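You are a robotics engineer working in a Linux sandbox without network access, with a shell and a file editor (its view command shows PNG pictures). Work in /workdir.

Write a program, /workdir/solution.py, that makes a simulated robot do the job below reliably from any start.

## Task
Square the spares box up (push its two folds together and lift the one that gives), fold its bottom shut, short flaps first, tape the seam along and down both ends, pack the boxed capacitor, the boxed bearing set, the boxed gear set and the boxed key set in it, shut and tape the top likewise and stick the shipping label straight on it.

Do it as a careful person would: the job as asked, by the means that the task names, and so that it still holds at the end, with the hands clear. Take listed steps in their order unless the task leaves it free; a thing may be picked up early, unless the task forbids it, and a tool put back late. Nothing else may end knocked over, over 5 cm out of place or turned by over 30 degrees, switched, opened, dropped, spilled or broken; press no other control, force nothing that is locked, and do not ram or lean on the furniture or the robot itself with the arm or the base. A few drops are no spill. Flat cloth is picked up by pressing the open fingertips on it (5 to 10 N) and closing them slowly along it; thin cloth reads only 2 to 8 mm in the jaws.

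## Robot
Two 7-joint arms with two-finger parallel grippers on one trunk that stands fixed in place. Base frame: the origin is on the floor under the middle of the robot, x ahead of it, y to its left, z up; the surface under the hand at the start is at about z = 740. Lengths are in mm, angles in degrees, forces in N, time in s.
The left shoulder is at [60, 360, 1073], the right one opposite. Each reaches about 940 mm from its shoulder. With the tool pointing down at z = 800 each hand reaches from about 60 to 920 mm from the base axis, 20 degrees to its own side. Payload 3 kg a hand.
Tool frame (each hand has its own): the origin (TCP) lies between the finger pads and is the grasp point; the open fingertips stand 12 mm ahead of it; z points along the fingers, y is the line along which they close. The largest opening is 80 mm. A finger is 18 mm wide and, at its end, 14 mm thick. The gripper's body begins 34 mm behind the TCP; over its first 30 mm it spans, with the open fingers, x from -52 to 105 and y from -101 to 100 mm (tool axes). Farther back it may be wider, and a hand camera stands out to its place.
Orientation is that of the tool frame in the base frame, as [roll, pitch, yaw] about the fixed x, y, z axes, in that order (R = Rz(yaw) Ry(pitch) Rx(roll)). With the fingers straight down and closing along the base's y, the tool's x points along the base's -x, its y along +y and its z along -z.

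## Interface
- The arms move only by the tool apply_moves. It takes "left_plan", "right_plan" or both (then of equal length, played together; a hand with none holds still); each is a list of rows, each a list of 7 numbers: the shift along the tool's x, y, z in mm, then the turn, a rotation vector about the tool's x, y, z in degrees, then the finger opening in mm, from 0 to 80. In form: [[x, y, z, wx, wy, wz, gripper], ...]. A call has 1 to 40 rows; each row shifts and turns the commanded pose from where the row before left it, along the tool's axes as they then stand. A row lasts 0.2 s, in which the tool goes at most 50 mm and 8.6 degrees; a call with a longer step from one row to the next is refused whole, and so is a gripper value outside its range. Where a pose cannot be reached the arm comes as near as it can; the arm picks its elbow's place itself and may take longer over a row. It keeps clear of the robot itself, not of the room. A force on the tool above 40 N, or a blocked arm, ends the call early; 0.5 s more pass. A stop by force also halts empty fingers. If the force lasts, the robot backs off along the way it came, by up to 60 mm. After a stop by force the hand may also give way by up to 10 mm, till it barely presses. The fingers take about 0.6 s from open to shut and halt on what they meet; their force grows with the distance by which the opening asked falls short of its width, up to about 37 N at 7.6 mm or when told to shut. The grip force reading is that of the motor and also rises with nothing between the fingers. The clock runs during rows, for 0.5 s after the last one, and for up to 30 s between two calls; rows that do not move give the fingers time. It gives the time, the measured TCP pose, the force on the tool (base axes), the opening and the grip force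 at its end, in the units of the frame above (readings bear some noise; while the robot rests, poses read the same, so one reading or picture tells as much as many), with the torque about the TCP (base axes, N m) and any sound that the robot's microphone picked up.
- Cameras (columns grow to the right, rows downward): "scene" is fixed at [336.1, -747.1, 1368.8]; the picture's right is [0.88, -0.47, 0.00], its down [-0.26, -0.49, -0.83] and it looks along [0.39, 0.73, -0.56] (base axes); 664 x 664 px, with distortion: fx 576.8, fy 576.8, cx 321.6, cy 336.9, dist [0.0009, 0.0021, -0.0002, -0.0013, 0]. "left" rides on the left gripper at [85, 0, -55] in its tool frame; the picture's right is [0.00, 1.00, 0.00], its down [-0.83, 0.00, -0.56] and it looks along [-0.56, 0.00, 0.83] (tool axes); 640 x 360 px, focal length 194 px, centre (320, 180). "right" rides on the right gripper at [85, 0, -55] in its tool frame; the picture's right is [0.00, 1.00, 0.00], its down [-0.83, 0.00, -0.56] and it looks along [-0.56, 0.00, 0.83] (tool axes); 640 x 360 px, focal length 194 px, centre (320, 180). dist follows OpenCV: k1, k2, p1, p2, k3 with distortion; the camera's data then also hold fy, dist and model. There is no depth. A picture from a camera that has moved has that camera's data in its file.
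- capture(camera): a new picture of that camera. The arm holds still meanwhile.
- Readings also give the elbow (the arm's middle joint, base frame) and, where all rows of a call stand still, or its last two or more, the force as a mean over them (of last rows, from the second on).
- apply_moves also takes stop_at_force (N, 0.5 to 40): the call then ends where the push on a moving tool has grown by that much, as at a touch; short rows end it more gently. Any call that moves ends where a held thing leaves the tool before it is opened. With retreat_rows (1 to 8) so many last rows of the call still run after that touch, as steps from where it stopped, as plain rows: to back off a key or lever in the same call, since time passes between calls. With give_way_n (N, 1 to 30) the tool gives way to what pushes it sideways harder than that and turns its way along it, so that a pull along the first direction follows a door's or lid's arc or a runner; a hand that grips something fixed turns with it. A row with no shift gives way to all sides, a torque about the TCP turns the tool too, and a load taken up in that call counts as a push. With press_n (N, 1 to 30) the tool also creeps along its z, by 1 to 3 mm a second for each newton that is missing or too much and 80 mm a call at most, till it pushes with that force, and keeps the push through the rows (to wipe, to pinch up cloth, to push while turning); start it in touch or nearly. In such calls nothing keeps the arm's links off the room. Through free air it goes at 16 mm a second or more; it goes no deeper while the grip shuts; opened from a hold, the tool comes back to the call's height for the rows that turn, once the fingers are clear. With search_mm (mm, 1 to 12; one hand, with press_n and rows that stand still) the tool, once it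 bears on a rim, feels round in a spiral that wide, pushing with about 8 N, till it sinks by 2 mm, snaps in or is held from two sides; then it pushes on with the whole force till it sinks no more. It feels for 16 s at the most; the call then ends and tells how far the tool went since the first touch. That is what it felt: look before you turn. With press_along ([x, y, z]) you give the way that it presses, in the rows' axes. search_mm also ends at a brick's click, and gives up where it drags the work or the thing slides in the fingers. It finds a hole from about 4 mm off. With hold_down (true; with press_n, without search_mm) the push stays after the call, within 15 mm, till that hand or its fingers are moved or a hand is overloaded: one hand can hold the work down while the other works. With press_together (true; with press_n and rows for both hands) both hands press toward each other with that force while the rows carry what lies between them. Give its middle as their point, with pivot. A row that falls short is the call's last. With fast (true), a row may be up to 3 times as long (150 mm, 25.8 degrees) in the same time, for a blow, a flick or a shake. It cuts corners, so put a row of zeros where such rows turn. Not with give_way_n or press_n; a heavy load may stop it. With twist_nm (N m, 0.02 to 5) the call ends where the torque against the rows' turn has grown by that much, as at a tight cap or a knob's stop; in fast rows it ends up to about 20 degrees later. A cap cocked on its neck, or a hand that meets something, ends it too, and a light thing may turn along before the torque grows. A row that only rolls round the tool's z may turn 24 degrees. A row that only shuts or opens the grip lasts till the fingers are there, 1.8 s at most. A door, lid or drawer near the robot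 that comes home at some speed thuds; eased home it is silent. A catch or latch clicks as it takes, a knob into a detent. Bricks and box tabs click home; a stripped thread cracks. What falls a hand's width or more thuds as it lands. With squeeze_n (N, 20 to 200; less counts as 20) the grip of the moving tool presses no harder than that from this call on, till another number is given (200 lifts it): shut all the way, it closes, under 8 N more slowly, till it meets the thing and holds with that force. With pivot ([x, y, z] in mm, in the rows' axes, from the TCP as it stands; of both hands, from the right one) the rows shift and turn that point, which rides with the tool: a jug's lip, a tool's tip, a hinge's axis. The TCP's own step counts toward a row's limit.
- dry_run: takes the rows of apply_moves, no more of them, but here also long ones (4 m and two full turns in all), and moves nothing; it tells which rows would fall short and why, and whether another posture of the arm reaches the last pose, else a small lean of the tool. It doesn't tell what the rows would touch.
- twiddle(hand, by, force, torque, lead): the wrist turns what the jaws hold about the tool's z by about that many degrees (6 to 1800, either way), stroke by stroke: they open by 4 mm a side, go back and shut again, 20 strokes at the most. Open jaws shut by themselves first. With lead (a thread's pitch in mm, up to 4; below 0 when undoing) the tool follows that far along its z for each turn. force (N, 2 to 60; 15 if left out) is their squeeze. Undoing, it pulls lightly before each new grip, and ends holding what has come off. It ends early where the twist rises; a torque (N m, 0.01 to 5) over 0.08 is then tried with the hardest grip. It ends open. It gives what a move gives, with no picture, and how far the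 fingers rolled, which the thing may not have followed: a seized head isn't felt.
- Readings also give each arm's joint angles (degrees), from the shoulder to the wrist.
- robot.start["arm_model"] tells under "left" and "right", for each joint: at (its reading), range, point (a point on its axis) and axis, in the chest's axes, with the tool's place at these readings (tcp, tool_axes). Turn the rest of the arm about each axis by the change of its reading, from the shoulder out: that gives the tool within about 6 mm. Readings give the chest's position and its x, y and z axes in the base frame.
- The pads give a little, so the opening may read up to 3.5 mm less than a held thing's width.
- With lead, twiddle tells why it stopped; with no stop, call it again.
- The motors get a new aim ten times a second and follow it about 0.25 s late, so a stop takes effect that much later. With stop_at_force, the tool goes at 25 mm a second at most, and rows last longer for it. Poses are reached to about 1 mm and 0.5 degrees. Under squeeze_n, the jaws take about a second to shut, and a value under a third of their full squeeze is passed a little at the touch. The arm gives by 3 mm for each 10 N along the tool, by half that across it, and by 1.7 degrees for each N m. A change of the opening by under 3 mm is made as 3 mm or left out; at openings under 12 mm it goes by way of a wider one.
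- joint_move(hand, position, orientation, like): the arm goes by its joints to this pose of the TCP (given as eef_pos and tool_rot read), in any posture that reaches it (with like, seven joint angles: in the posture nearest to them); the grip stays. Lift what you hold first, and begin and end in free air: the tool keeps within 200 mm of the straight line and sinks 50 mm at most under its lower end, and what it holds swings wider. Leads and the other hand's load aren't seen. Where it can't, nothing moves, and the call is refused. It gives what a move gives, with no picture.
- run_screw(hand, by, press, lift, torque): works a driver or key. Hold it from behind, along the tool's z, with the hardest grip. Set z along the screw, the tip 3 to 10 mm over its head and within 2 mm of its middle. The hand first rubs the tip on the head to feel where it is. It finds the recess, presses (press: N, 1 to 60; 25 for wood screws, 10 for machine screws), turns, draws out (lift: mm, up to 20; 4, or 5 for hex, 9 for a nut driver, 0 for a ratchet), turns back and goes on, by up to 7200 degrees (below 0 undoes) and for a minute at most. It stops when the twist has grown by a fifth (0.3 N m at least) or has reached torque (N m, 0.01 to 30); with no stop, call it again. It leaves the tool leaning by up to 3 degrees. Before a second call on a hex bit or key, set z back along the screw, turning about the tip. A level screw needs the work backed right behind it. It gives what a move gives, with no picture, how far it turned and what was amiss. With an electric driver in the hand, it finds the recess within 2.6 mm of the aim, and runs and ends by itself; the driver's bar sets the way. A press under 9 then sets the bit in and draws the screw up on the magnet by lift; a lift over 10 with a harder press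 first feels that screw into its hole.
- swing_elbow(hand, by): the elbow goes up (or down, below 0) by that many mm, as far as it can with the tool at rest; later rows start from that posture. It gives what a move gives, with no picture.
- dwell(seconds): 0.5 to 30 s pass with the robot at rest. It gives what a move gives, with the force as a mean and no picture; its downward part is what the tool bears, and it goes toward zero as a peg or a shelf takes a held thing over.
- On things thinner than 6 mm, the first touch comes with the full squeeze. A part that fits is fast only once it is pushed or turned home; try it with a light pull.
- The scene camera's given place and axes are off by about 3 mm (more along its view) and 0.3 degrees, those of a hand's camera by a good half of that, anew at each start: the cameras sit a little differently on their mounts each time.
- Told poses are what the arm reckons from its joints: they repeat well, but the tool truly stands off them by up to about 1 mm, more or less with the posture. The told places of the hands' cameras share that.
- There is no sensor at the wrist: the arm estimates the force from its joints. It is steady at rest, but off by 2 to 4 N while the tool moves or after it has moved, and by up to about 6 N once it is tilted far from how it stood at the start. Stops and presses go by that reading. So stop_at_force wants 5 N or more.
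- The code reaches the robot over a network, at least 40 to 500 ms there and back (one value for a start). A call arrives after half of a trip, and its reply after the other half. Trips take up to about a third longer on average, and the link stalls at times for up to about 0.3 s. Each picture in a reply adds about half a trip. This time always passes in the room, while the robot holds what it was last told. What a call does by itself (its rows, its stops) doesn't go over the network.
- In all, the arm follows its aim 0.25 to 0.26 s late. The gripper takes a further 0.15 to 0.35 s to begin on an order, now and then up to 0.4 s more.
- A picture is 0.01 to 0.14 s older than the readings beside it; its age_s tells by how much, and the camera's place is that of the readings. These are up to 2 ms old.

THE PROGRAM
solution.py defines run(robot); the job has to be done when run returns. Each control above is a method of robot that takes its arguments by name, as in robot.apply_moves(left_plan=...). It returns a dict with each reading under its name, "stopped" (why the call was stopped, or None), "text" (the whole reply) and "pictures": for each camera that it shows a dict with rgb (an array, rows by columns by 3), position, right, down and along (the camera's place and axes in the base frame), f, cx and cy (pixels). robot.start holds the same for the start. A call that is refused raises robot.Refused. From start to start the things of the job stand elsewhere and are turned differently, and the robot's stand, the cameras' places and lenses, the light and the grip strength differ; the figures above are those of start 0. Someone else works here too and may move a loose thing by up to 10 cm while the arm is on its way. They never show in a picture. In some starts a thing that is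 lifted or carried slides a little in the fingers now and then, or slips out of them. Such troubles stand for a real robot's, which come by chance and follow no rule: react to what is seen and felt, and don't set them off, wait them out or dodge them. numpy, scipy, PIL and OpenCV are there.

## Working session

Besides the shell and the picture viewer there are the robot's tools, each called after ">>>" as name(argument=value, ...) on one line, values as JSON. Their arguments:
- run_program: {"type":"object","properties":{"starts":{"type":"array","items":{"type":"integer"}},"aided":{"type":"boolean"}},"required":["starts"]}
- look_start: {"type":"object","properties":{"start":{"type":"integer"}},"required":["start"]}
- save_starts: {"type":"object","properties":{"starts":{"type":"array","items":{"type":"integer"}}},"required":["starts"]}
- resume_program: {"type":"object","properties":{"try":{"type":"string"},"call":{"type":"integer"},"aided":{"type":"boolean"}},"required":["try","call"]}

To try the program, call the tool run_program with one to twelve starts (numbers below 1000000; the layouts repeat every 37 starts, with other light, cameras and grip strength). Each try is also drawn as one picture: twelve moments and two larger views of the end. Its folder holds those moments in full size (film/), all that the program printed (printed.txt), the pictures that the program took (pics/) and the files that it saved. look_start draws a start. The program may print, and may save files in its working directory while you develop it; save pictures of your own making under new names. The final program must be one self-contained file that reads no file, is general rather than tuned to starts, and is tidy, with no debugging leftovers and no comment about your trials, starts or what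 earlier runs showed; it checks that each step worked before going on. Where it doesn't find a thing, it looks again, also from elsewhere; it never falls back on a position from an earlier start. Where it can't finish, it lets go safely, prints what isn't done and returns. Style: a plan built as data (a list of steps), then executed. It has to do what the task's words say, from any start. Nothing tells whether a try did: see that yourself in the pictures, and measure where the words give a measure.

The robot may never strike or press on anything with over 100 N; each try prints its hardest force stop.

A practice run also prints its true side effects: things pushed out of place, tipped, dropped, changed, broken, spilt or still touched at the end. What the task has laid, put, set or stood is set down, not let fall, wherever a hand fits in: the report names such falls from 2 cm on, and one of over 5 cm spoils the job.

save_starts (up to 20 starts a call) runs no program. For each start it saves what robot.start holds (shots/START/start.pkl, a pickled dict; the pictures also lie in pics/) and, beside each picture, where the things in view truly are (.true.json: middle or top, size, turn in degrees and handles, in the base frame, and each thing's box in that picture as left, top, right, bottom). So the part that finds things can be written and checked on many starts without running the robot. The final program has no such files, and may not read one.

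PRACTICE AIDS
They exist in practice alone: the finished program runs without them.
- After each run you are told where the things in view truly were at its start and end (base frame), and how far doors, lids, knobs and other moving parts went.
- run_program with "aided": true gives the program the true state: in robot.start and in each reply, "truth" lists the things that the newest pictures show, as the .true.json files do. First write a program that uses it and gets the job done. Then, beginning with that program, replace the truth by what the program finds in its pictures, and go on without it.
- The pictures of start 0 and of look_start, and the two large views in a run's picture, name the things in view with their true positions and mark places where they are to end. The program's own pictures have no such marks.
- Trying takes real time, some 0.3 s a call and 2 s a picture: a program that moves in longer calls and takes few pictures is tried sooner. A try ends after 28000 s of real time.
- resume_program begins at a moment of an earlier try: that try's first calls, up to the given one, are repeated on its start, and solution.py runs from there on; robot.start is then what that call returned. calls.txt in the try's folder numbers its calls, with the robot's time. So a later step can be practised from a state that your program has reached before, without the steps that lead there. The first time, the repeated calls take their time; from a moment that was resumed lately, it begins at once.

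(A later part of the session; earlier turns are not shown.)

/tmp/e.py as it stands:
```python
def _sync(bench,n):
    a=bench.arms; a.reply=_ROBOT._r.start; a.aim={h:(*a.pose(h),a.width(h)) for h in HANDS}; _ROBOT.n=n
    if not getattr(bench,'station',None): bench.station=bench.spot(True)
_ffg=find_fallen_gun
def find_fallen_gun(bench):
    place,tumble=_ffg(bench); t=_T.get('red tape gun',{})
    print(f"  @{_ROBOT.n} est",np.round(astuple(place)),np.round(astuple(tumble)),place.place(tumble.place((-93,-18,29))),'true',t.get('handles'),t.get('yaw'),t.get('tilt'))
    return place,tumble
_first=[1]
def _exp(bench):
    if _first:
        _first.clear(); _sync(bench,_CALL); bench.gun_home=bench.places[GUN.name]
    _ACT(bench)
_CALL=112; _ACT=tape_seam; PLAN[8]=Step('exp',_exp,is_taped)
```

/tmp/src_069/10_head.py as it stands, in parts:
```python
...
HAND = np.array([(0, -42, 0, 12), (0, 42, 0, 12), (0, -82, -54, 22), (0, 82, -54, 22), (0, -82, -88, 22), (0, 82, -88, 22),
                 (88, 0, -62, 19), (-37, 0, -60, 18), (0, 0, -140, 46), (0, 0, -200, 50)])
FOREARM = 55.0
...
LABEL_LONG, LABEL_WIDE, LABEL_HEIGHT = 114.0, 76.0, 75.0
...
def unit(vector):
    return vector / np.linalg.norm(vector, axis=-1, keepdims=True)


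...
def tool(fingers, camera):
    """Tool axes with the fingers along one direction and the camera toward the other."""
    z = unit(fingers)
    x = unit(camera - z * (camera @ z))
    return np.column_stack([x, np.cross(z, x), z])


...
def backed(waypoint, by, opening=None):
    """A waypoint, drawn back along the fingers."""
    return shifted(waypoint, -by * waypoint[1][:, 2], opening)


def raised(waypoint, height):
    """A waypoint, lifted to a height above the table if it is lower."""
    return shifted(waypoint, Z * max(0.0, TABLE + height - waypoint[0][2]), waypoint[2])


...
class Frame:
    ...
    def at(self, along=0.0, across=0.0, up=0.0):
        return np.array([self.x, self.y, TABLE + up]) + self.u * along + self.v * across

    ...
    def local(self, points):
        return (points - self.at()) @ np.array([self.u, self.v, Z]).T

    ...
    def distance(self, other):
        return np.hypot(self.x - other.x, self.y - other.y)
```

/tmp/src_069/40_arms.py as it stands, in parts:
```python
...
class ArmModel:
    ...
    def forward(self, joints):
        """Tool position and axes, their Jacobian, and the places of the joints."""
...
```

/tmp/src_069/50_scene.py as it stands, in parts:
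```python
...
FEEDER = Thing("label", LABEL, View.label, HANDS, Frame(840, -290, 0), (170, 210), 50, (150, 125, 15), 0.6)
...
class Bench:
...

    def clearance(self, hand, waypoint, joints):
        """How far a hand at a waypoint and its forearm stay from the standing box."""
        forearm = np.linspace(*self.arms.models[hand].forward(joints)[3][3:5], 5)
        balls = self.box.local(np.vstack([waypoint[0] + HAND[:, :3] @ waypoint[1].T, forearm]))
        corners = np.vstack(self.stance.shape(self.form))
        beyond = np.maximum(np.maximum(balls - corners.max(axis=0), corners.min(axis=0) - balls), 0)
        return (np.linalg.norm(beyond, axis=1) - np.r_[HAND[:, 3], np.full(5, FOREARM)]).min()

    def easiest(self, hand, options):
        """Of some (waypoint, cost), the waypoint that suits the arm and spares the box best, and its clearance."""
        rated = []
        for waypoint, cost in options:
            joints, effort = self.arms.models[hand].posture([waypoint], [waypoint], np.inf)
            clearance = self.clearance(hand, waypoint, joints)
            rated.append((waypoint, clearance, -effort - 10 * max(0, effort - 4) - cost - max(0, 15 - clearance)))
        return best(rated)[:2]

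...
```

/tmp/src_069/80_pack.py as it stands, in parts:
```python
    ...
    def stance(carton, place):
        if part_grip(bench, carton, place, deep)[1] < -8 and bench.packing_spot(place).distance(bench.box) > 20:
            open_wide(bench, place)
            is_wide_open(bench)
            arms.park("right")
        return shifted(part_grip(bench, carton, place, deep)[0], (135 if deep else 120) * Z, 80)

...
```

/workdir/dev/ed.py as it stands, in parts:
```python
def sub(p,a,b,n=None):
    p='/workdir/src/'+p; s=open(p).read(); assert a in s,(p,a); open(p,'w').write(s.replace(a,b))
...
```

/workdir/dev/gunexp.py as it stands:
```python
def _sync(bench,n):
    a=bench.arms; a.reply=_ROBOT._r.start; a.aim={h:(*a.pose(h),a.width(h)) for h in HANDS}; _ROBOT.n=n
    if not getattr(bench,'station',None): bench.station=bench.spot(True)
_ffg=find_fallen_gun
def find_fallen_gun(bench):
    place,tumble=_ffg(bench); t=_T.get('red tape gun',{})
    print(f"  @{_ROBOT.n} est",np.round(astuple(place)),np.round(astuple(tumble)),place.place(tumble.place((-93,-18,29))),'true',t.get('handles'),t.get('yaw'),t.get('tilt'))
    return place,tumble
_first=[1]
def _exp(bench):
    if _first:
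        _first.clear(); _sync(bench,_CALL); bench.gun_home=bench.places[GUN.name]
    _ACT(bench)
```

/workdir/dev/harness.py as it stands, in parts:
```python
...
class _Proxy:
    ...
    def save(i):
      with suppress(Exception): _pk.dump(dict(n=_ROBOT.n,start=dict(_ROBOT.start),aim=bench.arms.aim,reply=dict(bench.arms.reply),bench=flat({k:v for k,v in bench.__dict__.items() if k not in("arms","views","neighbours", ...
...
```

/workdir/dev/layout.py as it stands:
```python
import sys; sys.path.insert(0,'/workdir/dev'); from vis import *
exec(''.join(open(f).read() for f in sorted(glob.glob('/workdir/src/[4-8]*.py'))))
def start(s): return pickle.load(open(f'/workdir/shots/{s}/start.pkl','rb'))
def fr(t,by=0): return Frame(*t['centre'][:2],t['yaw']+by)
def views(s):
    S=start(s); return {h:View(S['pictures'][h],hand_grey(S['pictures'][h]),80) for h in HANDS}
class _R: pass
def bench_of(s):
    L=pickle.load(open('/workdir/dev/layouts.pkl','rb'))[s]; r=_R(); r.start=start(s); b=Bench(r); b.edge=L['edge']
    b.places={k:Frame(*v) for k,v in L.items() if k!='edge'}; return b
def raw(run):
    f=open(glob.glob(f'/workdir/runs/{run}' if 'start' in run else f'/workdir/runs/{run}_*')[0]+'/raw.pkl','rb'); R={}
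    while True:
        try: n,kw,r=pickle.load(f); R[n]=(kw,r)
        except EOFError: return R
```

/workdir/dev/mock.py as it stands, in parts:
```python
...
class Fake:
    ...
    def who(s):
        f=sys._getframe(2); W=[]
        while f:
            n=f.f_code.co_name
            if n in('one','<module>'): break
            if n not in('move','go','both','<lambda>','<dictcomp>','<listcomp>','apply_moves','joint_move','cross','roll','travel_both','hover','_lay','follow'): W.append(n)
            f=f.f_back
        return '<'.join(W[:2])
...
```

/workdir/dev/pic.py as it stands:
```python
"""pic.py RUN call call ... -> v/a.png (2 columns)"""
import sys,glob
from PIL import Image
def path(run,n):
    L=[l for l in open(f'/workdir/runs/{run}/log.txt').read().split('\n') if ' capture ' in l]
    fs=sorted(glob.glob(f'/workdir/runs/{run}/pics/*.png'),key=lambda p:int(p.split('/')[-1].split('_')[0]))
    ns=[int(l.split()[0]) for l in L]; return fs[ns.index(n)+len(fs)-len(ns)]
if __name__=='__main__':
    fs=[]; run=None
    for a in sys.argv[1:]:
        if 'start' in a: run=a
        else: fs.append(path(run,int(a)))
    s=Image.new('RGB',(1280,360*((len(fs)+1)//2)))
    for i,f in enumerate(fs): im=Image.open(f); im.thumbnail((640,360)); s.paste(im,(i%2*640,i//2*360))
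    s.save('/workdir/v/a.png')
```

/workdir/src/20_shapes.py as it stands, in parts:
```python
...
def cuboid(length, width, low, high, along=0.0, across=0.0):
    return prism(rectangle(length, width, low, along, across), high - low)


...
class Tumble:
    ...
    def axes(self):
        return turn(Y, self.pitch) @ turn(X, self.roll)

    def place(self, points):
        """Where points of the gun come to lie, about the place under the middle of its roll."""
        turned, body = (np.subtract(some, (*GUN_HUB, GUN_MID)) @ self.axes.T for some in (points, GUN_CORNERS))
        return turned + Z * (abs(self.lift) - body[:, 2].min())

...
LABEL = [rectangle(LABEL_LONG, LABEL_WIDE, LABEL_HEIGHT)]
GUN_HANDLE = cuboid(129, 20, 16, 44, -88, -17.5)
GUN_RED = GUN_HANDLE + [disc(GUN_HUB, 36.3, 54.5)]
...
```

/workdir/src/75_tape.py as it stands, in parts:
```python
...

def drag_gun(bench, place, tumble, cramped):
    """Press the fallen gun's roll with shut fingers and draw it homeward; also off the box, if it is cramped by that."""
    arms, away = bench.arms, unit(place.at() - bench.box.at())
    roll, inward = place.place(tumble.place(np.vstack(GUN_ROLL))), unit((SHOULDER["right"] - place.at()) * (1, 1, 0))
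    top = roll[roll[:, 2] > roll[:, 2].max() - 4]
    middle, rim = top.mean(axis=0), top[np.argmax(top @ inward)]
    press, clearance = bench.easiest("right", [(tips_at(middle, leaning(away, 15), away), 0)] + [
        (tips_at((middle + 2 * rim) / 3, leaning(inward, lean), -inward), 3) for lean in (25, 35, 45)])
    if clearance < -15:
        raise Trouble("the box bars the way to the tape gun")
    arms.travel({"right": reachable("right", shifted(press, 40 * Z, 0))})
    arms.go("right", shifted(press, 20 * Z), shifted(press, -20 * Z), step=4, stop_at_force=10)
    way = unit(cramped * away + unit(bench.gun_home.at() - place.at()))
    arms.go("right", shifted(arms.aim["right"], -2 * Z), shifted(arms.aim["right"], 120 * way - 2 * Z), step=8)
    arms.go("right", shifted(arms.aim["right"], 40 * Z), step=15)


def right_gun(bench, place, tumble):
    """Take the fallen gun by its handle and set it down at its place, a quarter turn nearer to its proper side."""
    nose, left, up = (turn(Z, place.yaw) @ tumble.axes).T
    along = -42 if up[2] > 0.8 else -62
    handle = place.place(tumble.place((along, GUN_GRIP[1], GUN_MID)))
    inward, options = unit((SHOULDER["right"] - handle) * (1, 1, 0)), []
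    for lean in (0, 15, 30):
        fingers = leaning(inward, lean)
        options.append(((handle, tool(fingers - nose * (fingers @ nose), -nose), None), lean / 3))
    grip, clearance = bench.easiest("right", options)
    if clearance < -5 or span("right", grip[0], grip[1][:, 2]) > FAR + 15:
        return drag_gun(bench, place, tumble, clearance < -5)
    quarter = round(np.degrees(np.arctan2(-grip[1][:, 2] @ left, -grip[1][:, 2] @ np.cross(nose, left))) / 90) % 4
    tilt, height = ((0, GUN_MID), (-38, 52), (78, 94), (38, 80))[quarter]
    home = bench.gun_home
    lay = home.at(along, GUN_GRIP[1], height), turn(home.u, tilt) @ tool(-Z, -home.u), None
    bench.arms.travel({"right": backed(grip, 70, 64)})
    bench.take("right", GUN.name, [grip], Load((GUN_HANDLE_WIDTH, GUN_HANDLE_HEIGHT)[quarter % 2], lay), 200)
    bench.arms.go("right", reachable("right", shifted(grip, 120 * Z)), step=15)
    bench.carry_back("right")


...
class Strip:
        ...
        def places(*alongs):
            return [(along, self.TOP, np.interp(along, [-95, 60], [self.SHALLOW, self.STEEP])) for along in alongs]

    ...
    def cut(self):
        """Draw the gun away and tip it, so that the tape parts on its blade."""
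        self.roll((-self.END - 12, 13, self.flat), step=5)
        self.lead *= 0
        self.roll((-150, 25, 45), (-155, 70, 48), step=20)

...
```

```bash
cd /workdir && grep -v "  fit" runs/071_start32/log.txt | sed -E 's/apply_moves //; s/\| l [^|]*\|/|/; s/ +/ /g' | grep -v "capture\|peer\|>>" | cut -c1-130 | head -14; python3 dev/pic.py 071_start32 129 149; python3 -c "
import sys; sys.path.insert(0,'dev')
from layout import *
R=raw('071_start32')
for n in (132,133): print(R[n][1]['right_tool_rot'],R[n][1]['right_ft_force'],R[n][1]['right_wrist_torque'])"
```

```text
== 8 exp
119 t259.7 cross:763<travel:785<park:799 | r [ 625. -359.2 1090.7] F[ 2.2 0.4 -1.8] w80.0
120 t262.6 cross:763<travel:785<drag_gun:1491 | r [ 777.5 -351.9 857.3] F[ 2.2 -0.8 -1.2] w0.0
121 t266.1 drag_gun:1492<right_gun:1509<return_gun:1530 | r [ 777.5 -353.6 813.5] F[ 2.3 -0.6 0.7] w0.0 STOP stopped in row 15 (ri
122 t269.9 drag_gun:1494<right_gun:1509<return_gun:1530 | r [ 773.1 -472.3 811.7] F[2.6 1. 1.3] w0.0
123 t271.1 drag_gun:1495<right_gun:1509<return_gun:1530 | r [ 773. -472. 851.2] F[ 1.8 0.5 -3.2] w0.0
130 t289.9 cross:763<travel:785<park:799 | r [ 690.8 -431.3 1088.9] F[ 0.5 0.2 -0.1] w79.8
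131 t294.7 joint_move swing:752<travel:784<right_gun:1514 | r [ 747.8 -400.5 1060.1] F[ 1.2 -0.5 -1.8] w79.8
132 t297.1 cross:763<travel:785<right_gun:1514 | r [ 749. -331.2 834.5] F[ 1.1 -0.3 -0.6] w63.8
133 t299.6 take:886<right_gun:1515<return_gun:1530 | r [ 748.8 -333.7 800.2] F[-3.4 -0.8 1.7] w63.2 STOP stopped in row 10 (right 
134 t300.8 grip:736<get_clear:1956<outcome:1975 | r [ 748.8 -333.6 800.2] F[-4. -0.6 2.5] w63.1
135 t301.8 get_clear:1960<outcome:1975<attempt:1981 | r [ 748. -330.8 829.2] F[ 0. 1.4 -1.2] w63.8
136 t303.6 rise:747<get_clear:1961<outcome:1975 | r [ 749.3 -330. 1059.9] F[ 0.7 0.3 -0.3] w63.8
141 t314.1 cross:763<travel:785<park:799 | r [ 469.9 -440.5 1100.4] F[1.3 1. 0.5] w79.8
[179.9, 5.5, 105.2] [1.1, -0.3, -0.6] [0.12, 0.14, 0.07]
[179.7, 5.5, 105.2] [-3.4, -0.8, 1.7] [0.1, -0.1, 0.1]
```

View /workdir/v/a.png

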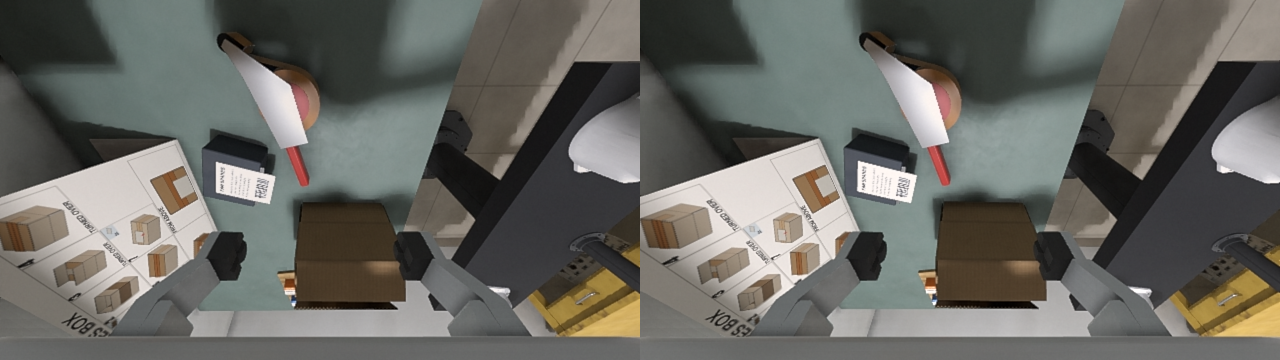

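```bash
cd /workdir && PYTHONPATH=dev python3 - <<'E'
from ed import *
cut('50_scene.py','    def clearance(self','    def easiest(','''    def clearance(self, hand, waypoint, joints):
        """How far a hand at a waypoint and its forearm stay from the standing box and from the feeder."""
        forearm = np.linspace(*self.arms.models[hand].forward(joints)[3][3:5], 5)
        middles = np.vstack([waypoint[0] + HAND[:, :3] @ waypoint[1].T, forearm])
        gaps = []
        for frame, shape in ((self.box, self.stance.shape(self.form)), (self.places[FEEDER.name], FEEDER_BODY)):
            balls, corners = frame.local(middles), np.vstack(shape)
            beyond = np.maximum(np.maximum(balls - corners.max(axis=0), corners.min(axis=0) - balls), 0)
            gaps.append(np.linalg.norm(beyond, axis=1) - np.r_[HAND[:, 3], np.full(5, FOREARM)])
        return np.min(gaps)

''')
sub('50_scene.py','suits the arm and spares the box best, and its clearance','suits the arm and keeps clear best, and its clearance')
sub('20_shapes.py','GUN_HANDLE = ','FEEDER_BODY = cuboid(145, 120, 0, LABEL_HEIGHT, 15)\nGUN_HANDLE = ')
sub('75_tape.py','''def drag_gun(bench, place, tumble, cramped):
    """Press the fallen gun's roll with shut fingers and draw it homeward; also off the box, if it is cramped by that."""''','''def drag_gun(bench, place, tumble):
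    """Press the fallen gun's roll with shut fingers and draw it homeward, and off the box if it is near that."""''')
sub('75_tape.py','''    way = unit(cramped * away + unit(bench.gun_home.at() - place.at()))''','''    way = unit(away * (place.distance(bench.box) < 300) + unit(bench.gun_home.at() - place.at()))''')
sub('75_tape.py','drag_gun(bench, place, tumble, clearance < -5)','drag_gun(bench, place, tumble)')
sub('75_tape.py','the box bars the way to the tape gun','the way to the tape gun is barred')
E
(cat dev/gunexp.py; echo "_CALL=112; _ACT=tape_seam; PLAN[8]=Step('exp',_exp,is_taped)") > /tmp/e.py; dev/build.sh dev 10 5 069_start32 8 /tmp/e.py
```

```text
resume 069_start32 call 88
```

>>> resume_program(try="069_start32", call=112, aided=true)

```text
start 32: the program ran to its end; ended at 419 s after 73 calls; force stops 0; side effects: none; picture: runs/072_start32/film.png
truly, at the start (base frame, mm): spares box middle [585.0, -143.0, 742.0], turned -89.0 degrees; boxed capacitor middle [772.0, 316.0, 767.0], turned -174.0 degrees; spares box inside top [541.0, -144.0, 818.0], turned -89.0 degrees; boxed bearing set middle [671.0, 305.0, 766.0], turned -169.0 degrees; boxed gear set middle [786.0, 212.0, 769.0], turned -179.0 degrees; boxed key set middle [686.0, 191.0, 765.0], turned -162.0 degrees; shipping label middle [845.0, -283.0, 815.0], turned -107.0 degrees; spares box left bottom flap middle [500.0, -110.0, 748.0], turned to 0.0 degrees (shut 90.0, open 0.0); spares box front bottom flap middle [497.0, -145.0, 742.0], turned to 0.0 degrees (shut 90.0, open 0.0); spares box left wall middle [585.0, -108.0, 748.0], turned to 2.0 degrees (shut 90.0, open 0.0); spares box back bottom flap middle [500.0, -295.0, 751.0], turned to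 0.0 degrees (shut 90.0, open 0.0); spares box back wall middle [589.0, -293.0, 751.0], turned to 178.0 degrees (shut 90.0, open 0.0); spares box right bottom flap middle [505.0, -330.0, 744.0], turned to -0.0 degrees (shut 90.0, open 0.0); spares box right wall middle [590.0, -328.0, 744.0], turned to 2.0 degrees (shut 90.0, open 0.0); spares box left top flap middle [670.0, -106.0, 748.0], turned to 0.0 degrees (shut 90.0, open 0.0); spares box front top flap middle [674.0, -141.0, 742.0], turned to 0.0 degrees (shut 90.0, open 0.0)
truly, at the end (base frame, mm): spares box middle [629.0, -168.0, 866.0], turned -1.0 degrees; boxed capacitor middle [772.0, 316.0, 767.0], turned -174.0 degrees; spares box inside top [631.0, -92.0, 911.0], turned -1.0 degrees; boxed bearing set middle [671.0, 305.0, 766.0], turned -169.0 degrees; boxed gear set middle [786.0, 212.0, 769.0], turned -179.0 degrees; boxed key set middle [686.0, 191.0, 765.0], turned -162.0 degrees; shipping label middle [846.0, -283.0, 815.0], turned -107.0 degrees; spares box left bottom flap middle [560.0, -91.0, 914.0], turned to 88.7 degrees (shut 90.0, open 0.0); spares box left wall middle [522.0, -89.0, 866.0], turned to 87.5 degrees (shut 90.0, open 0.0); spares box back bottom flap middle [638.0, -45.0, 940.0], turned to 52.6 degrees (shut 90.0, open 0.0); spares box front bottom flap middle [630.0, -138.0, 940.0], turned to 52.8 degrees (shut 90.0, open 0.0); spares box back wall middle [639.0, -15.0, 866.0], turned to 92.5 degrees (shut 90.0, open 0.0); spares box right bottom flap middle [708.0, -92.0, 914.0], turned to 88.7 degrees (shut 90.0, open 0.0); spares box left top flap middle [522.0, -89.0, 782.0], turned to -0.0 degrees (shut 90.0, open 0.0); spares box front top flap middle [629.0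, -168.0, 778.0], turned to 1.2 degrees (shut 90.0, open 0.0); spares box right wall middle [746.0, -95.0, 866.0], turned to 87.5 degrees (shut 90.0, open 0.0)
truly, parts that move: spares box left bottom flap turns from 90 (shut) to 0 (open) degrees: 0 at the start, 0 to 88.7 on the way, 88.7 at the end; spares box front bottom flap turns from 90 (shut) to 0 (open) degrees: 0 at the start, 0 to 52.8 on the way, 52.8 at the end; spares box left wall turns from 90 (shut) to 0 (open) degrees: 2 at the start, 2 to 87.5 on the way, 87.5 at the end; spares box back bottom flap turns from 90 (shut) to 0 (open) degrees: 0 at the start, 0 to 52.6 on the way, 52.6 at the end; spares box back wall turns from 90 (shut) to 0 (open) degrees: 178 at the start, 92.5 to 178 on the way, 92.5 at the end; spares box right bottom flap turns from 90 (shut) to 0 (open) degrees: -0 at the start, -0 to 88.7 on the way, 88.7 at the end; spares box right wall turns from 90 (shut) to 0 (open) degrees: 2 at the start, 2 to 87.5 on the way, 87.5 at the end; spares box left top flap turns from 90 (shut) to 0 (open) degrees: 0 at the start, 0 to 0 on the way, -0 at the end
  @119 est [ 737. -348.  310.] [189.  -6.  -0.] [ 674.7 -232.9  764.3] true [[674.0, -228.0, 761.0]] -53.0 176
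  @132 est [ 739. -459.  305.] [186.  -5.  -0.] [ 687.3 -337.6  763.6] true [[683.0, -335.0, 761.0]] -57.0 176
exp: the hand met the tape gun instead of taking it
  @152 est [ 739. -458.  305.] [187.  -6.  -0.] [ 687.8 -337.2  763. ] true [[683.0, -335.0, 761.0]] -57.0 176
exp: the hand met the tape gun instead of taking it
  @172 est [ 739. -459.  304.] [186.  -5.   0.] [ 688.  -337.4  763.6] true [[683.0, -335.0, 761.0]] -57.0 176
exp: the hand met the tape gun instead of taking it
FAILED 8@88 exp t419 e[ 1.5 0.8 -0.3] [87 90 55 54]/87.5 [89 89 53 53]
```

```bash
cd /workdir && grep -v "  fit" runs/072_start32/log.txt | sed -E 's/apply_moves //; s/\| l [^|]*\|/|/; s/ +/ /g' | grep -v "capture\|peer\|>>" | cut -c1-130 | sed -n '2,13p'; python3 dev/pic.py 072_start32 131; python3 -c "
import sys; sys.path.insert(0,'dev')
from layout import *
R=raw('072_start32')
for n in R:
  if R[n][1].get('stopped'): print(n,R[n][1]['right_eef_pos'],R[n][1]['right_tool_rot'],R[n][1]['right_ft_force'],R[n][1]['right_wrist_torque'],R[n-1][1]['right_wrist_torque'])
from PIL import Image
im=Image.open('v/a.png').crop((180,30,400,230)).resize((880,800),Image.BICUBIC); im.save('v/a.png')"
```

```text
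119 t260.8 cross:764<travel:786<park:800 | r [ 626.1 -358.6 1089.5] F[ 1.1 0.3 -0.2] w80.0
120 t265.3 cross:764<travel:786<drag_gun:1495 | r [ 764.6 -376.3 854.8] F[-0.4 -0.8 0.4] w0.0
121 t268.8 drag_gun:1496<right_gun:1513<return_gun:1534 | r [ 764.4 -376.2 813.2] F[2.1 0.1 0.1] w0.0 STOP stopped in row 15 (righ
122 t272.6 drag_gun:1498<right_gun:1513<return_gun:1534 | r [ 760.9 -495.7 812.7] F[1.6 0.3 4.4] w0.0
123 t273.7 drag_gun:1499<right_gun:1513<return_gun:1534 | r [ 760.3 -496.1 850.6] F[-0.5 -1.7 -1.6] w0.0
132 t299.6 cross:764<travel:786<park:800 | r [ 641.4 -459.9 1090. ] F[ 0.4 -0.5 -0.2] w79.8
133 t303.4 joint_move swing:753<travel:785<right_gun:1518 | r [ 677.8 -445. 1059.9] F[ 0.5 0.5 -0.4] w79.8
134 t305.8 cross:764<travel:786<right_gun:1518 | r [ 678. -374.6 828.8] F[ 0.3 -0.2 -0.3] w63.8
135 t309.3 take:890<right_gun:1519<return_gun:1534 | r [ 701.9 -364.3 771. ] F[ 1. -0.5 0.4] w63.8 STOP stopped in row 14 (right h
136 t310.5 grip:737<get_clear:1960<outcome:1979 | r [ 702.1 -364.2 771.1] F[0.3 0.2 0.2] w63.7
137 t311.5 get_clear:1964<outcome:1979<attempt:1985 | r [ 690.6 -369. 797.7] F[ 1.8 0.8 -1.5] w63.8
138 t313.3 rise:748<get_clear:1965<outcome:1979 | r [ 688.9 -370. 1059.7] F[ 0.5 -0.2 -1.7] w63.8
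121 [764.4, -376.2, 813.2] [179.9, -35.4, 0.9] [2.1, 0.1, 0.1] [0.02, 0.09, -0.01] [0.21, 0.2, -0.04]
135 [701.9, -364.3, 771.0] [155.7, 5.1, 124.9] [1.0, -0.5, 0.4] [0.13, 0.11, 0.09] [0.05, 0.03, 0.04]
155 [702.0, -363.0, 771.4] [155.3, 6.1, 124.6] [1.0, 0.0, -0.5] [0.03, 0.0, 0.18] [0.27, -0.04, 0.2]
175 [702.6, -363.7, 771.4] [155.2, 5.3, 124.3] [1.3, -0.8, 0.7] [0.12, 0.27, 0.13] [0.21, 0.17, 0.07]
```

View /workdir/v/a.png

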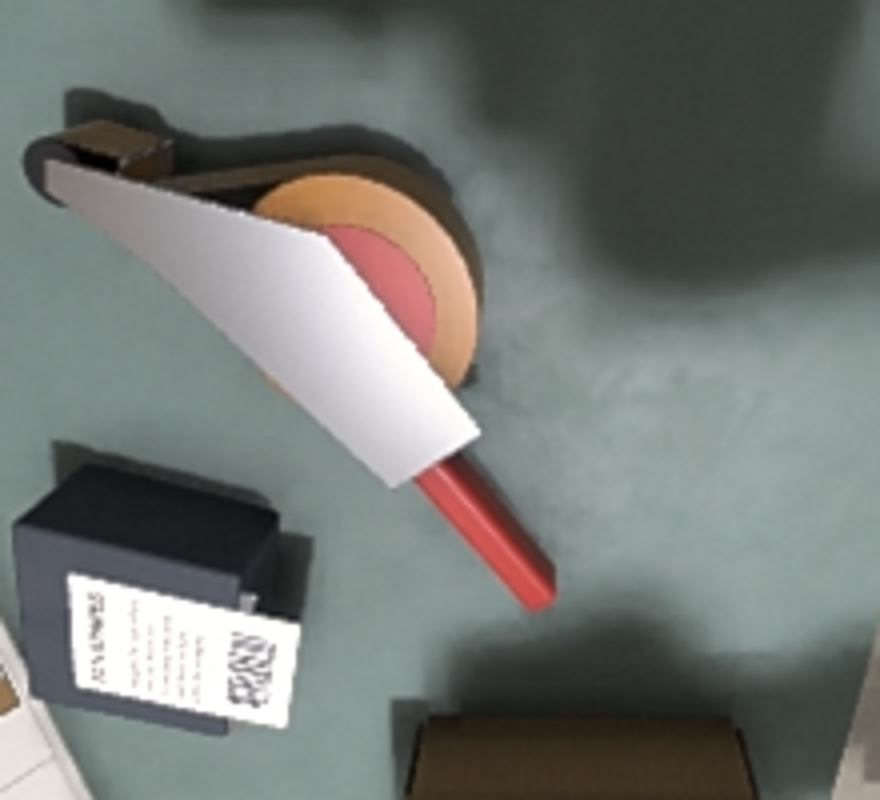

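```bash
cd /workdir && PYTHONPATH=dev python3 - <<'E'
from ed import *
sub('75_tape.py','''        options.append(((handle, tool(fingers - nose * (fingers @ nose), -nose), None), lean / 3))
''','''        axes = tool(fingers - nose * (fingers @ nose), -nose)
        options.append((raised((handle, axes, None), 16 + 42 * abs(axes[2, 1])), lean / 3))
''')
sub('75_tape.py','backed(grip, 70, 64)','backed(grip, 70, 56)')
E
(cat dev/gunexp.py; echo "_CALL=112; _ACT=tape_seam; PLAN[8]=Step('exp',_exp,is_taped)") > /tmp/e.py; dev/build.sh dev 10 5 069_start32 8 /tmp/e.py
```

```text
resume 069_start32 call 88
```

>>> resume_program(try="069_start32", call=112, aided=true)

```text
start 32: the program ran to its end; ended at 447 s after 89 calls; force stops 0; side effects: none; picture: runs/073_start32/film.png
truly, at the start (base frame, mm): spares box middle [585.0, -143.0, 742.0], turned -89.0 degrees; boxed capacitor middle [772.0, 316.0, 767.0], turned -174.0 degrees; spares box inside top [541.0, -144.0, 818.0], turned -89.0 degrees; boxed bearing set middle [671.0, 305.0, 766.0], turned -169.0 degrees; boxed gear set middle [786.0, 212.0, 769.0], turned -179.0 degrees; boxed key set middle [686.0, 191.0, 765.0], turned -162.0 degrees; shipping label middle [845.0, -283.0, 815.0], turned -107.0 degrees; spares box left bottom flap middle [500.0, -110.0, 748.0], turned to 0.0 degrees (shut 90.0, open 0.0); spares box front bottom flap middle [497.0, -145.0, 742.0], turned to 0.0 degrees (shut 90.0, open 0.0); spares box left wall middle [585.0, -108.0, 748.0], turned to 2.0 degrees (shut 90.0, open 0.0); spares box back bottom flap middle [500.0, -295.0, 751.0], turned to 0.0 degrees (shut 90.0, open 0.0); spares box back wall middle [589.0, -293.0, 751.0], turned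 to 178.0 degrees (shut 90.0, open 0.0); spares box right bottom flap middle [505.0, -330.0, 744.0], turned to -0.0 degrees (shut 90.0, open 0.0); spares box right wall middle [590.0, -328.0, 744.0], turned to 2.0 degrees (shut 90.0, open 0.0); spares box left top flap middle [670.0, -106.0, 748.0], turned to 0.0 degrees (shut 90.0, open 0.0); spares box front top flap middle [674.0, -141.0, 742.0], turned to 0.0 degrees (shut 90.0, open 0.0)
truly, at the end (base frame, mm): spares box middle [629.0, -168.0, 866.0], turned -1.0 degrees; boxed capacitor middle [772.0, 316.0, 767.0], turned -174.0 degrees; spares box inside top [631.0, -92.0, 911.0], turned -1.0 degrees; boxed bearing set middle [671.0, 305.0, 766.0], turned -169.0 degrees; boxed gear set middle [786.0, 212.0, 769.0], turned -179.0 degrees; boxed key set middle [686.0, 191.0, 765.0], turned -162.0 degrees; shipping label middle [846.0, -283.0, 815.0], turned -107.0 degrees; spares box left bottom flap middle [560.0, -91.0, 914.0], turned to 88.7 degrees (shut 90.0, open 0.0); spares box left wall middle [522.0, -89.0, 866.0], turned to 87.5 degrees (shut 90.0, open 0.0); spares box back bottom flap middle [638.0, -45.0, 940.0], turned to 52.6 degrees (shut 90.0, open 0.0); spares box front bottom flap middle [630.0, -138.0, 940.0], turned to 52.8 degrees (shut 90.0, open 0.0); spares box back wall middle [639.0, -15.0, 866.0], turned to 92.5 degrees (shut 90.0, open 0.0); spares box right bottom flap middle [708.0, -92.0, 914.0], turned to 88.7 degrees (shut 90.0, open 0.0); spares box left top flap middle [522.0, -89.0, 782.0], turned to -0.0 degrees (shut 90.0, open 0.0); spares box front top flap middle [629.0, -167.0, 778.0], turned to 1.2 degrees (shut 90.0, open 0.0); spares box right wall middle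 [746.0, -94.0, 866.0], turned to 87.5 degrees (shut 90.0, open 0.0)
truly, parts that move: spares box left bottom flap turns from 90 (shut) to 0 (open) degrees: 0 at the start, 0 to 88.7 on the way, 88.7 at the end; spares box front bottom flap turns from 90 (shut) to 0 (open) degrees: 0 at the start, 0 to 52.8 on the way, 52.8 at the end; spares box left wall turns from 90 (shut) to 0 (open) degrees: 2 at the start, 2 to 87.5 on the way, 87.5 at the end; spares box back bottom flap turns from 90 (shut) to 0 (open) degrees: 0 at the start, 0 to 52.6 on the way, 52.6 at the end; spares box back wall turns from 90 (shut) to 0 (open) degrees: 178 at the start, 92.5 to 178 on the way, 92.5 at the end; spares box right bottom flap turns from 90 (shut) to 0 (open) degrees: -0 at the start, -0 to 88.7 on the way, 88.7 at the end; spares box right wall turns from 90 (shut) to 0 (open) degrees: 2 at the start, 2 to 87.5 on the way, 87.5 at the end; spares box left top flap turns from 90 (shut) to 0 (open) degrees: 0 at the start, 0 to 0 on the way, -0 at the end
  @119 est [ 736. -349.  309.] [188.  -7.  -0.] [ 675.1 -232.4  763.4] true [[675.0, -227.0, 761.0]] -53.0 176
  @132 est [ 737. -457.  -50.] [189.  -6.  -0.] [ 673.8 -341.6  765.6] true [[671.0, -339.0, 761.0]] -51.0 176
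  @151 est [ 663. -490.   60.] [-90.  47.   0.] [ 629.  -549.5  906.6] true [[626.0, -552.0, 908.0]] 59.0 90
exp: the hand missed the tape gun
  @170 est [ 662. -488.   61.] [-90.  47.   0.] [ 629.9 -549.4  906.4] true [[627.0, -552.0, 908.0]] 59.0 90
exp: the hand missed the tape gun
  @189 est [ 662. -488.   62.] [-91.  47.  -0.] [ 629.7 -548.9  906.6] true [[627.0, -552.0, 908.0]] 61.0 90
exp: the hand missed the tape gun
FAILED 8@88 exp t447 e[ 1.4 0.9 -0.2] [87 90 56 54]/87.5 [89 89 53 53]
```

```bash
cd /workdir && grep -v "  fit" runs/073_start32/log.txt | sed -E 's/apply_moves //; s/\| l [^|]*\|/|/; s/ +/ /g' | grep -v "capture\|peer\|>> stop" | cut -c1-130 | sed -n '8,28p'; python3 dev/pic.py 073_start32 147 150; python3 -c "
import sys; sys.path.insert(0,'dev')
from layout import *
R=raw('073_start32')
for n in (136,143,154,155): print(n,R[n][1]['right_tool_rot'])
"
```

```text
133 t305.5 joint_move swing:753<travel:785<right_gun:1519 | r [ 679.2 -438.9 1059.9] F[ 0.7 -0.8 1.6] w79.8
134 t307.6 cross:764<travel:786<right_gun:1519 | r [ 679.7 -368.5 836.3] F[ 1. -0.3 -0.7] w55.8
135 t311.2 take:890<right_gun:1520<return_gun:1535 | r [ 693.9 -364.9 767. ] F[-0.3 1. 0. ] w55.8
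136 t313.0 grip:737<take:892<right_gun:1520 | r [ 693.9 -364.9 768.4] F[ 0.3 -0.4 2.2] w23.1
137 t315.3 right_gun:1521<return_gun:1535<tape_seam:1661 | r [ 693.3 -364.9 886.7] F[ 0.6 -0.3 -5.8] w22.0
138 t319.1 cross:764<travel:786<carry_back:912 | r [ 591.5 -550.1 1139.6] F[ 4.1 -0.5 -6.6] w22.0
139 t320.7 put_back:904<carry_back:913<right_gun:1522 | r [ 590.9 -549.8 984. ] F[ 3.8 -0.8 -6. ] w22.0
140 t322.6 put_back:905<carry_back:913<right_gun:1522 | r [ 591.8 -550.1 857.9] F[ 2.7 -2.3 -6.6] w22.0
141 t325.2 put_back:906<carry_back:913<right_gun:1522 | r [ 591.3 -549.5 836.7] F[ 3.8 -0.4 -4.9] w22.0 STOP stopped in row 10 (ri
142 t326.8 grip:737<release:898<put_back:907 | r [ 591.2 -549.6 836.6] F[ 3. -1.6 -3.5] w52.1
143 t328.2 put_back:908<carry_back:913<right_gun:1522 | r [ 599.1 -618.2 849.5] F[ 4.1 0.5 -4.5] w52.1
150 t346.2 joint_move swing:753<travel:785<park:800 | r [ 673.2 -775.4 1094.9] F[ 0. 0. -0.2] w80.0
151 t347.6 cross:764<travel:786<park:800 | r [ 673. -775.8 1095. ] F[2.2 0.5 0.5] w80.0
152 t350.4 cross:764<travel:786<right_gun:1519 | r [ 664.5 -488.3 928.9] F[ 0.1 -0.8 0.2] w56.0
153 t353.8 take:890<right_gun:1520<return_gun:1535 | r [ 638.8 -532.8 884.2] F[ 1.2 -1. 0.5] w56.0
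154 t355.4 grip:737<take:892<right_gun:1520 | r [ 638.9 -532.6 884.1] F[ 1.7 -1.2 0.2] w34.0
155 t356.9 grip:737<get_clear:1961<outcome:1980 | r [ 638.9 -532.6 884.2] F[ 1.3 -0.9 0.3] w44.0
156 t357.9 get_clear:1965<outcome:1980<attempt:1986 | r [ 650.6 -513.1 904.7] F[-0.7 -0.9 -1.2] w44.0
157 t359.3 rise:748<get_clear:1966<outcome:1980 | r [ 650.3 -511.4 1059.6] F[ 0.5 -0.6 -0.2] w44.0
161 t365.1 cross:764<travel:786<park:800 | r [ 469.3 -440.6 1103.6] F[1.5 0.2 0.1] w80.0
170 t385.9 cross:764<travel:786<park:800 | r [ 674.4 -774.4 1094.1] F[ 1.2 0.2 -1.1] w80.0
136 [169.4, 5.8, 130.3]
143 [102.9, -0.1, -173.4]
154 [-179.6, -47.6, -120.7]
155 [-179.6, -47.6, -120.7]Traceback (most recent call last):
  File "/workdir/dev/pic.py", line 12, in <module>
    else: fs.append(path(run,int(a)))
                    ~~~~^^^^^^^^^^^^
  File "/workdir/dev/pic.py", line 7, in path
    ns=[int(l.split()[0]) for l in L]; return fs[ns.index(n)+len(fs)-len(ns)]
                                                 ~~~~~~~~^^^
ValueError: 147 is not in list
```

View /workdir/v/a.png

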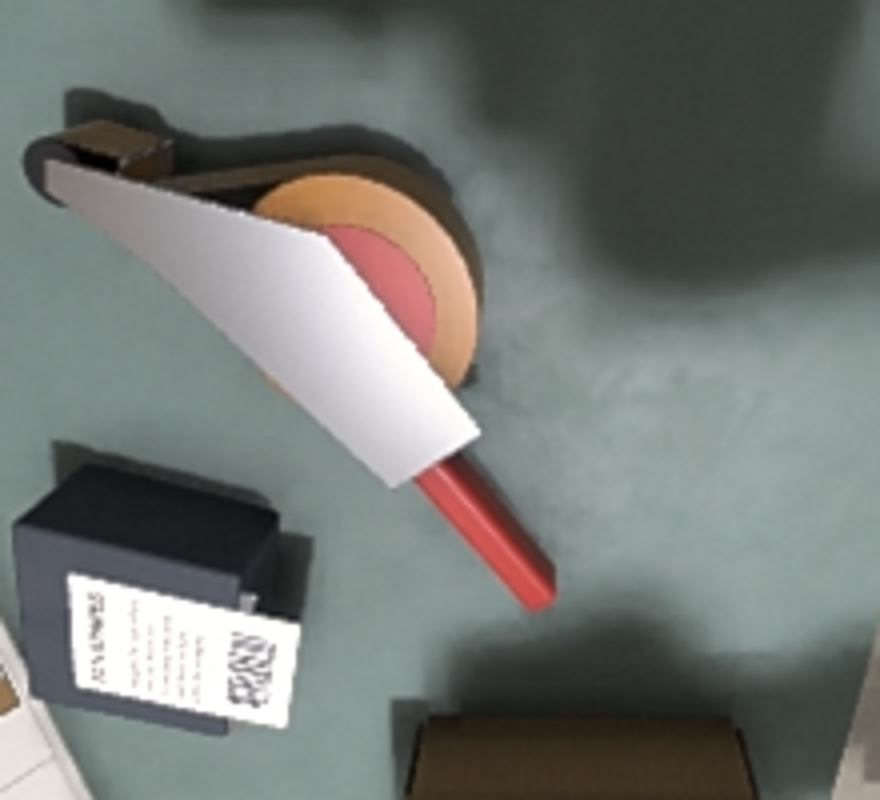

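```bash
cd /workdir; grep -n "GUN_HANDLE" src/*.py; cat dev/gunexp.py; wc -l src/*.py
```

```text
src/10_head.py:43:GUN_HANDLE_WIDTH, GUN_HANDLE_HEIGHT, GUN_MID, ROLLER = 22.0, 28.0, 30.0, 12.5
src/20_shapes.py:111:GUN_HANDLE = cuboid(129, 20, 16, 44, -88, -17.5)
src/20_shapes.py:112:GUN_RED = GUN_HANDLE + [disc(GUN_HUB, 36.3, 54.5)]
src/20_shapes.py:115:GUN_BODY = GUN_HANDLE + GUN_ROLL
src/75_tape.py:22:               Load(GUN_HANDLE_WIDTH, gun_grip(bench.gun_home)), 200)
src/75_tape.py:106:    bench.take("right", GUN.name, [grip], Load((GUN_HANDLE_WIDTH, GUN_HANDLE_HEIGHT)[quarter % 2], lay), 200)
def _sync(bench,n):
    a=bench.arms; a.reply=_ROBOT._r.start; a.aim={h:(*a.pose(h),a.width(h)) for h in HANDS}; _ROBOT.n=n
    if not getattr(bench,'station',None): bench.station=bench.spot(True)
_ffg=find_fallen_gun
def find_fallen_gun(bench):
    place,tumble=_ffg(bench); t=_T.get('red tape gun',{})
    print(f"  @{_ROBOT.n} est",np.round(astuple(place)),np.round(astuple(tumble)),place.place(tumble.place((-93,-18,29))),'true',t.get('handles'),t.get('yaw'),t.get('tilt'))
    return place,tumble
_first=[1]
def _exp(bench):
    if _first:
        _first.clear(); _sync(bench,_CALL); bench.gun_home=bench.places[GUN.name]
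    _ACT(bench)
  203 src/10_head.py
  119 src/20_shapes.py
  222 src/30_vision.py
  264 src/40_arms.py
  295 src/50_scene.py
  243 src/60_box.py
   68 src/70_flaps.py
  279 src/75_tape.py
  130 src/80_pack.py
   92 src/85_label.py
   84 src/90_plan.py
 1999 total
```

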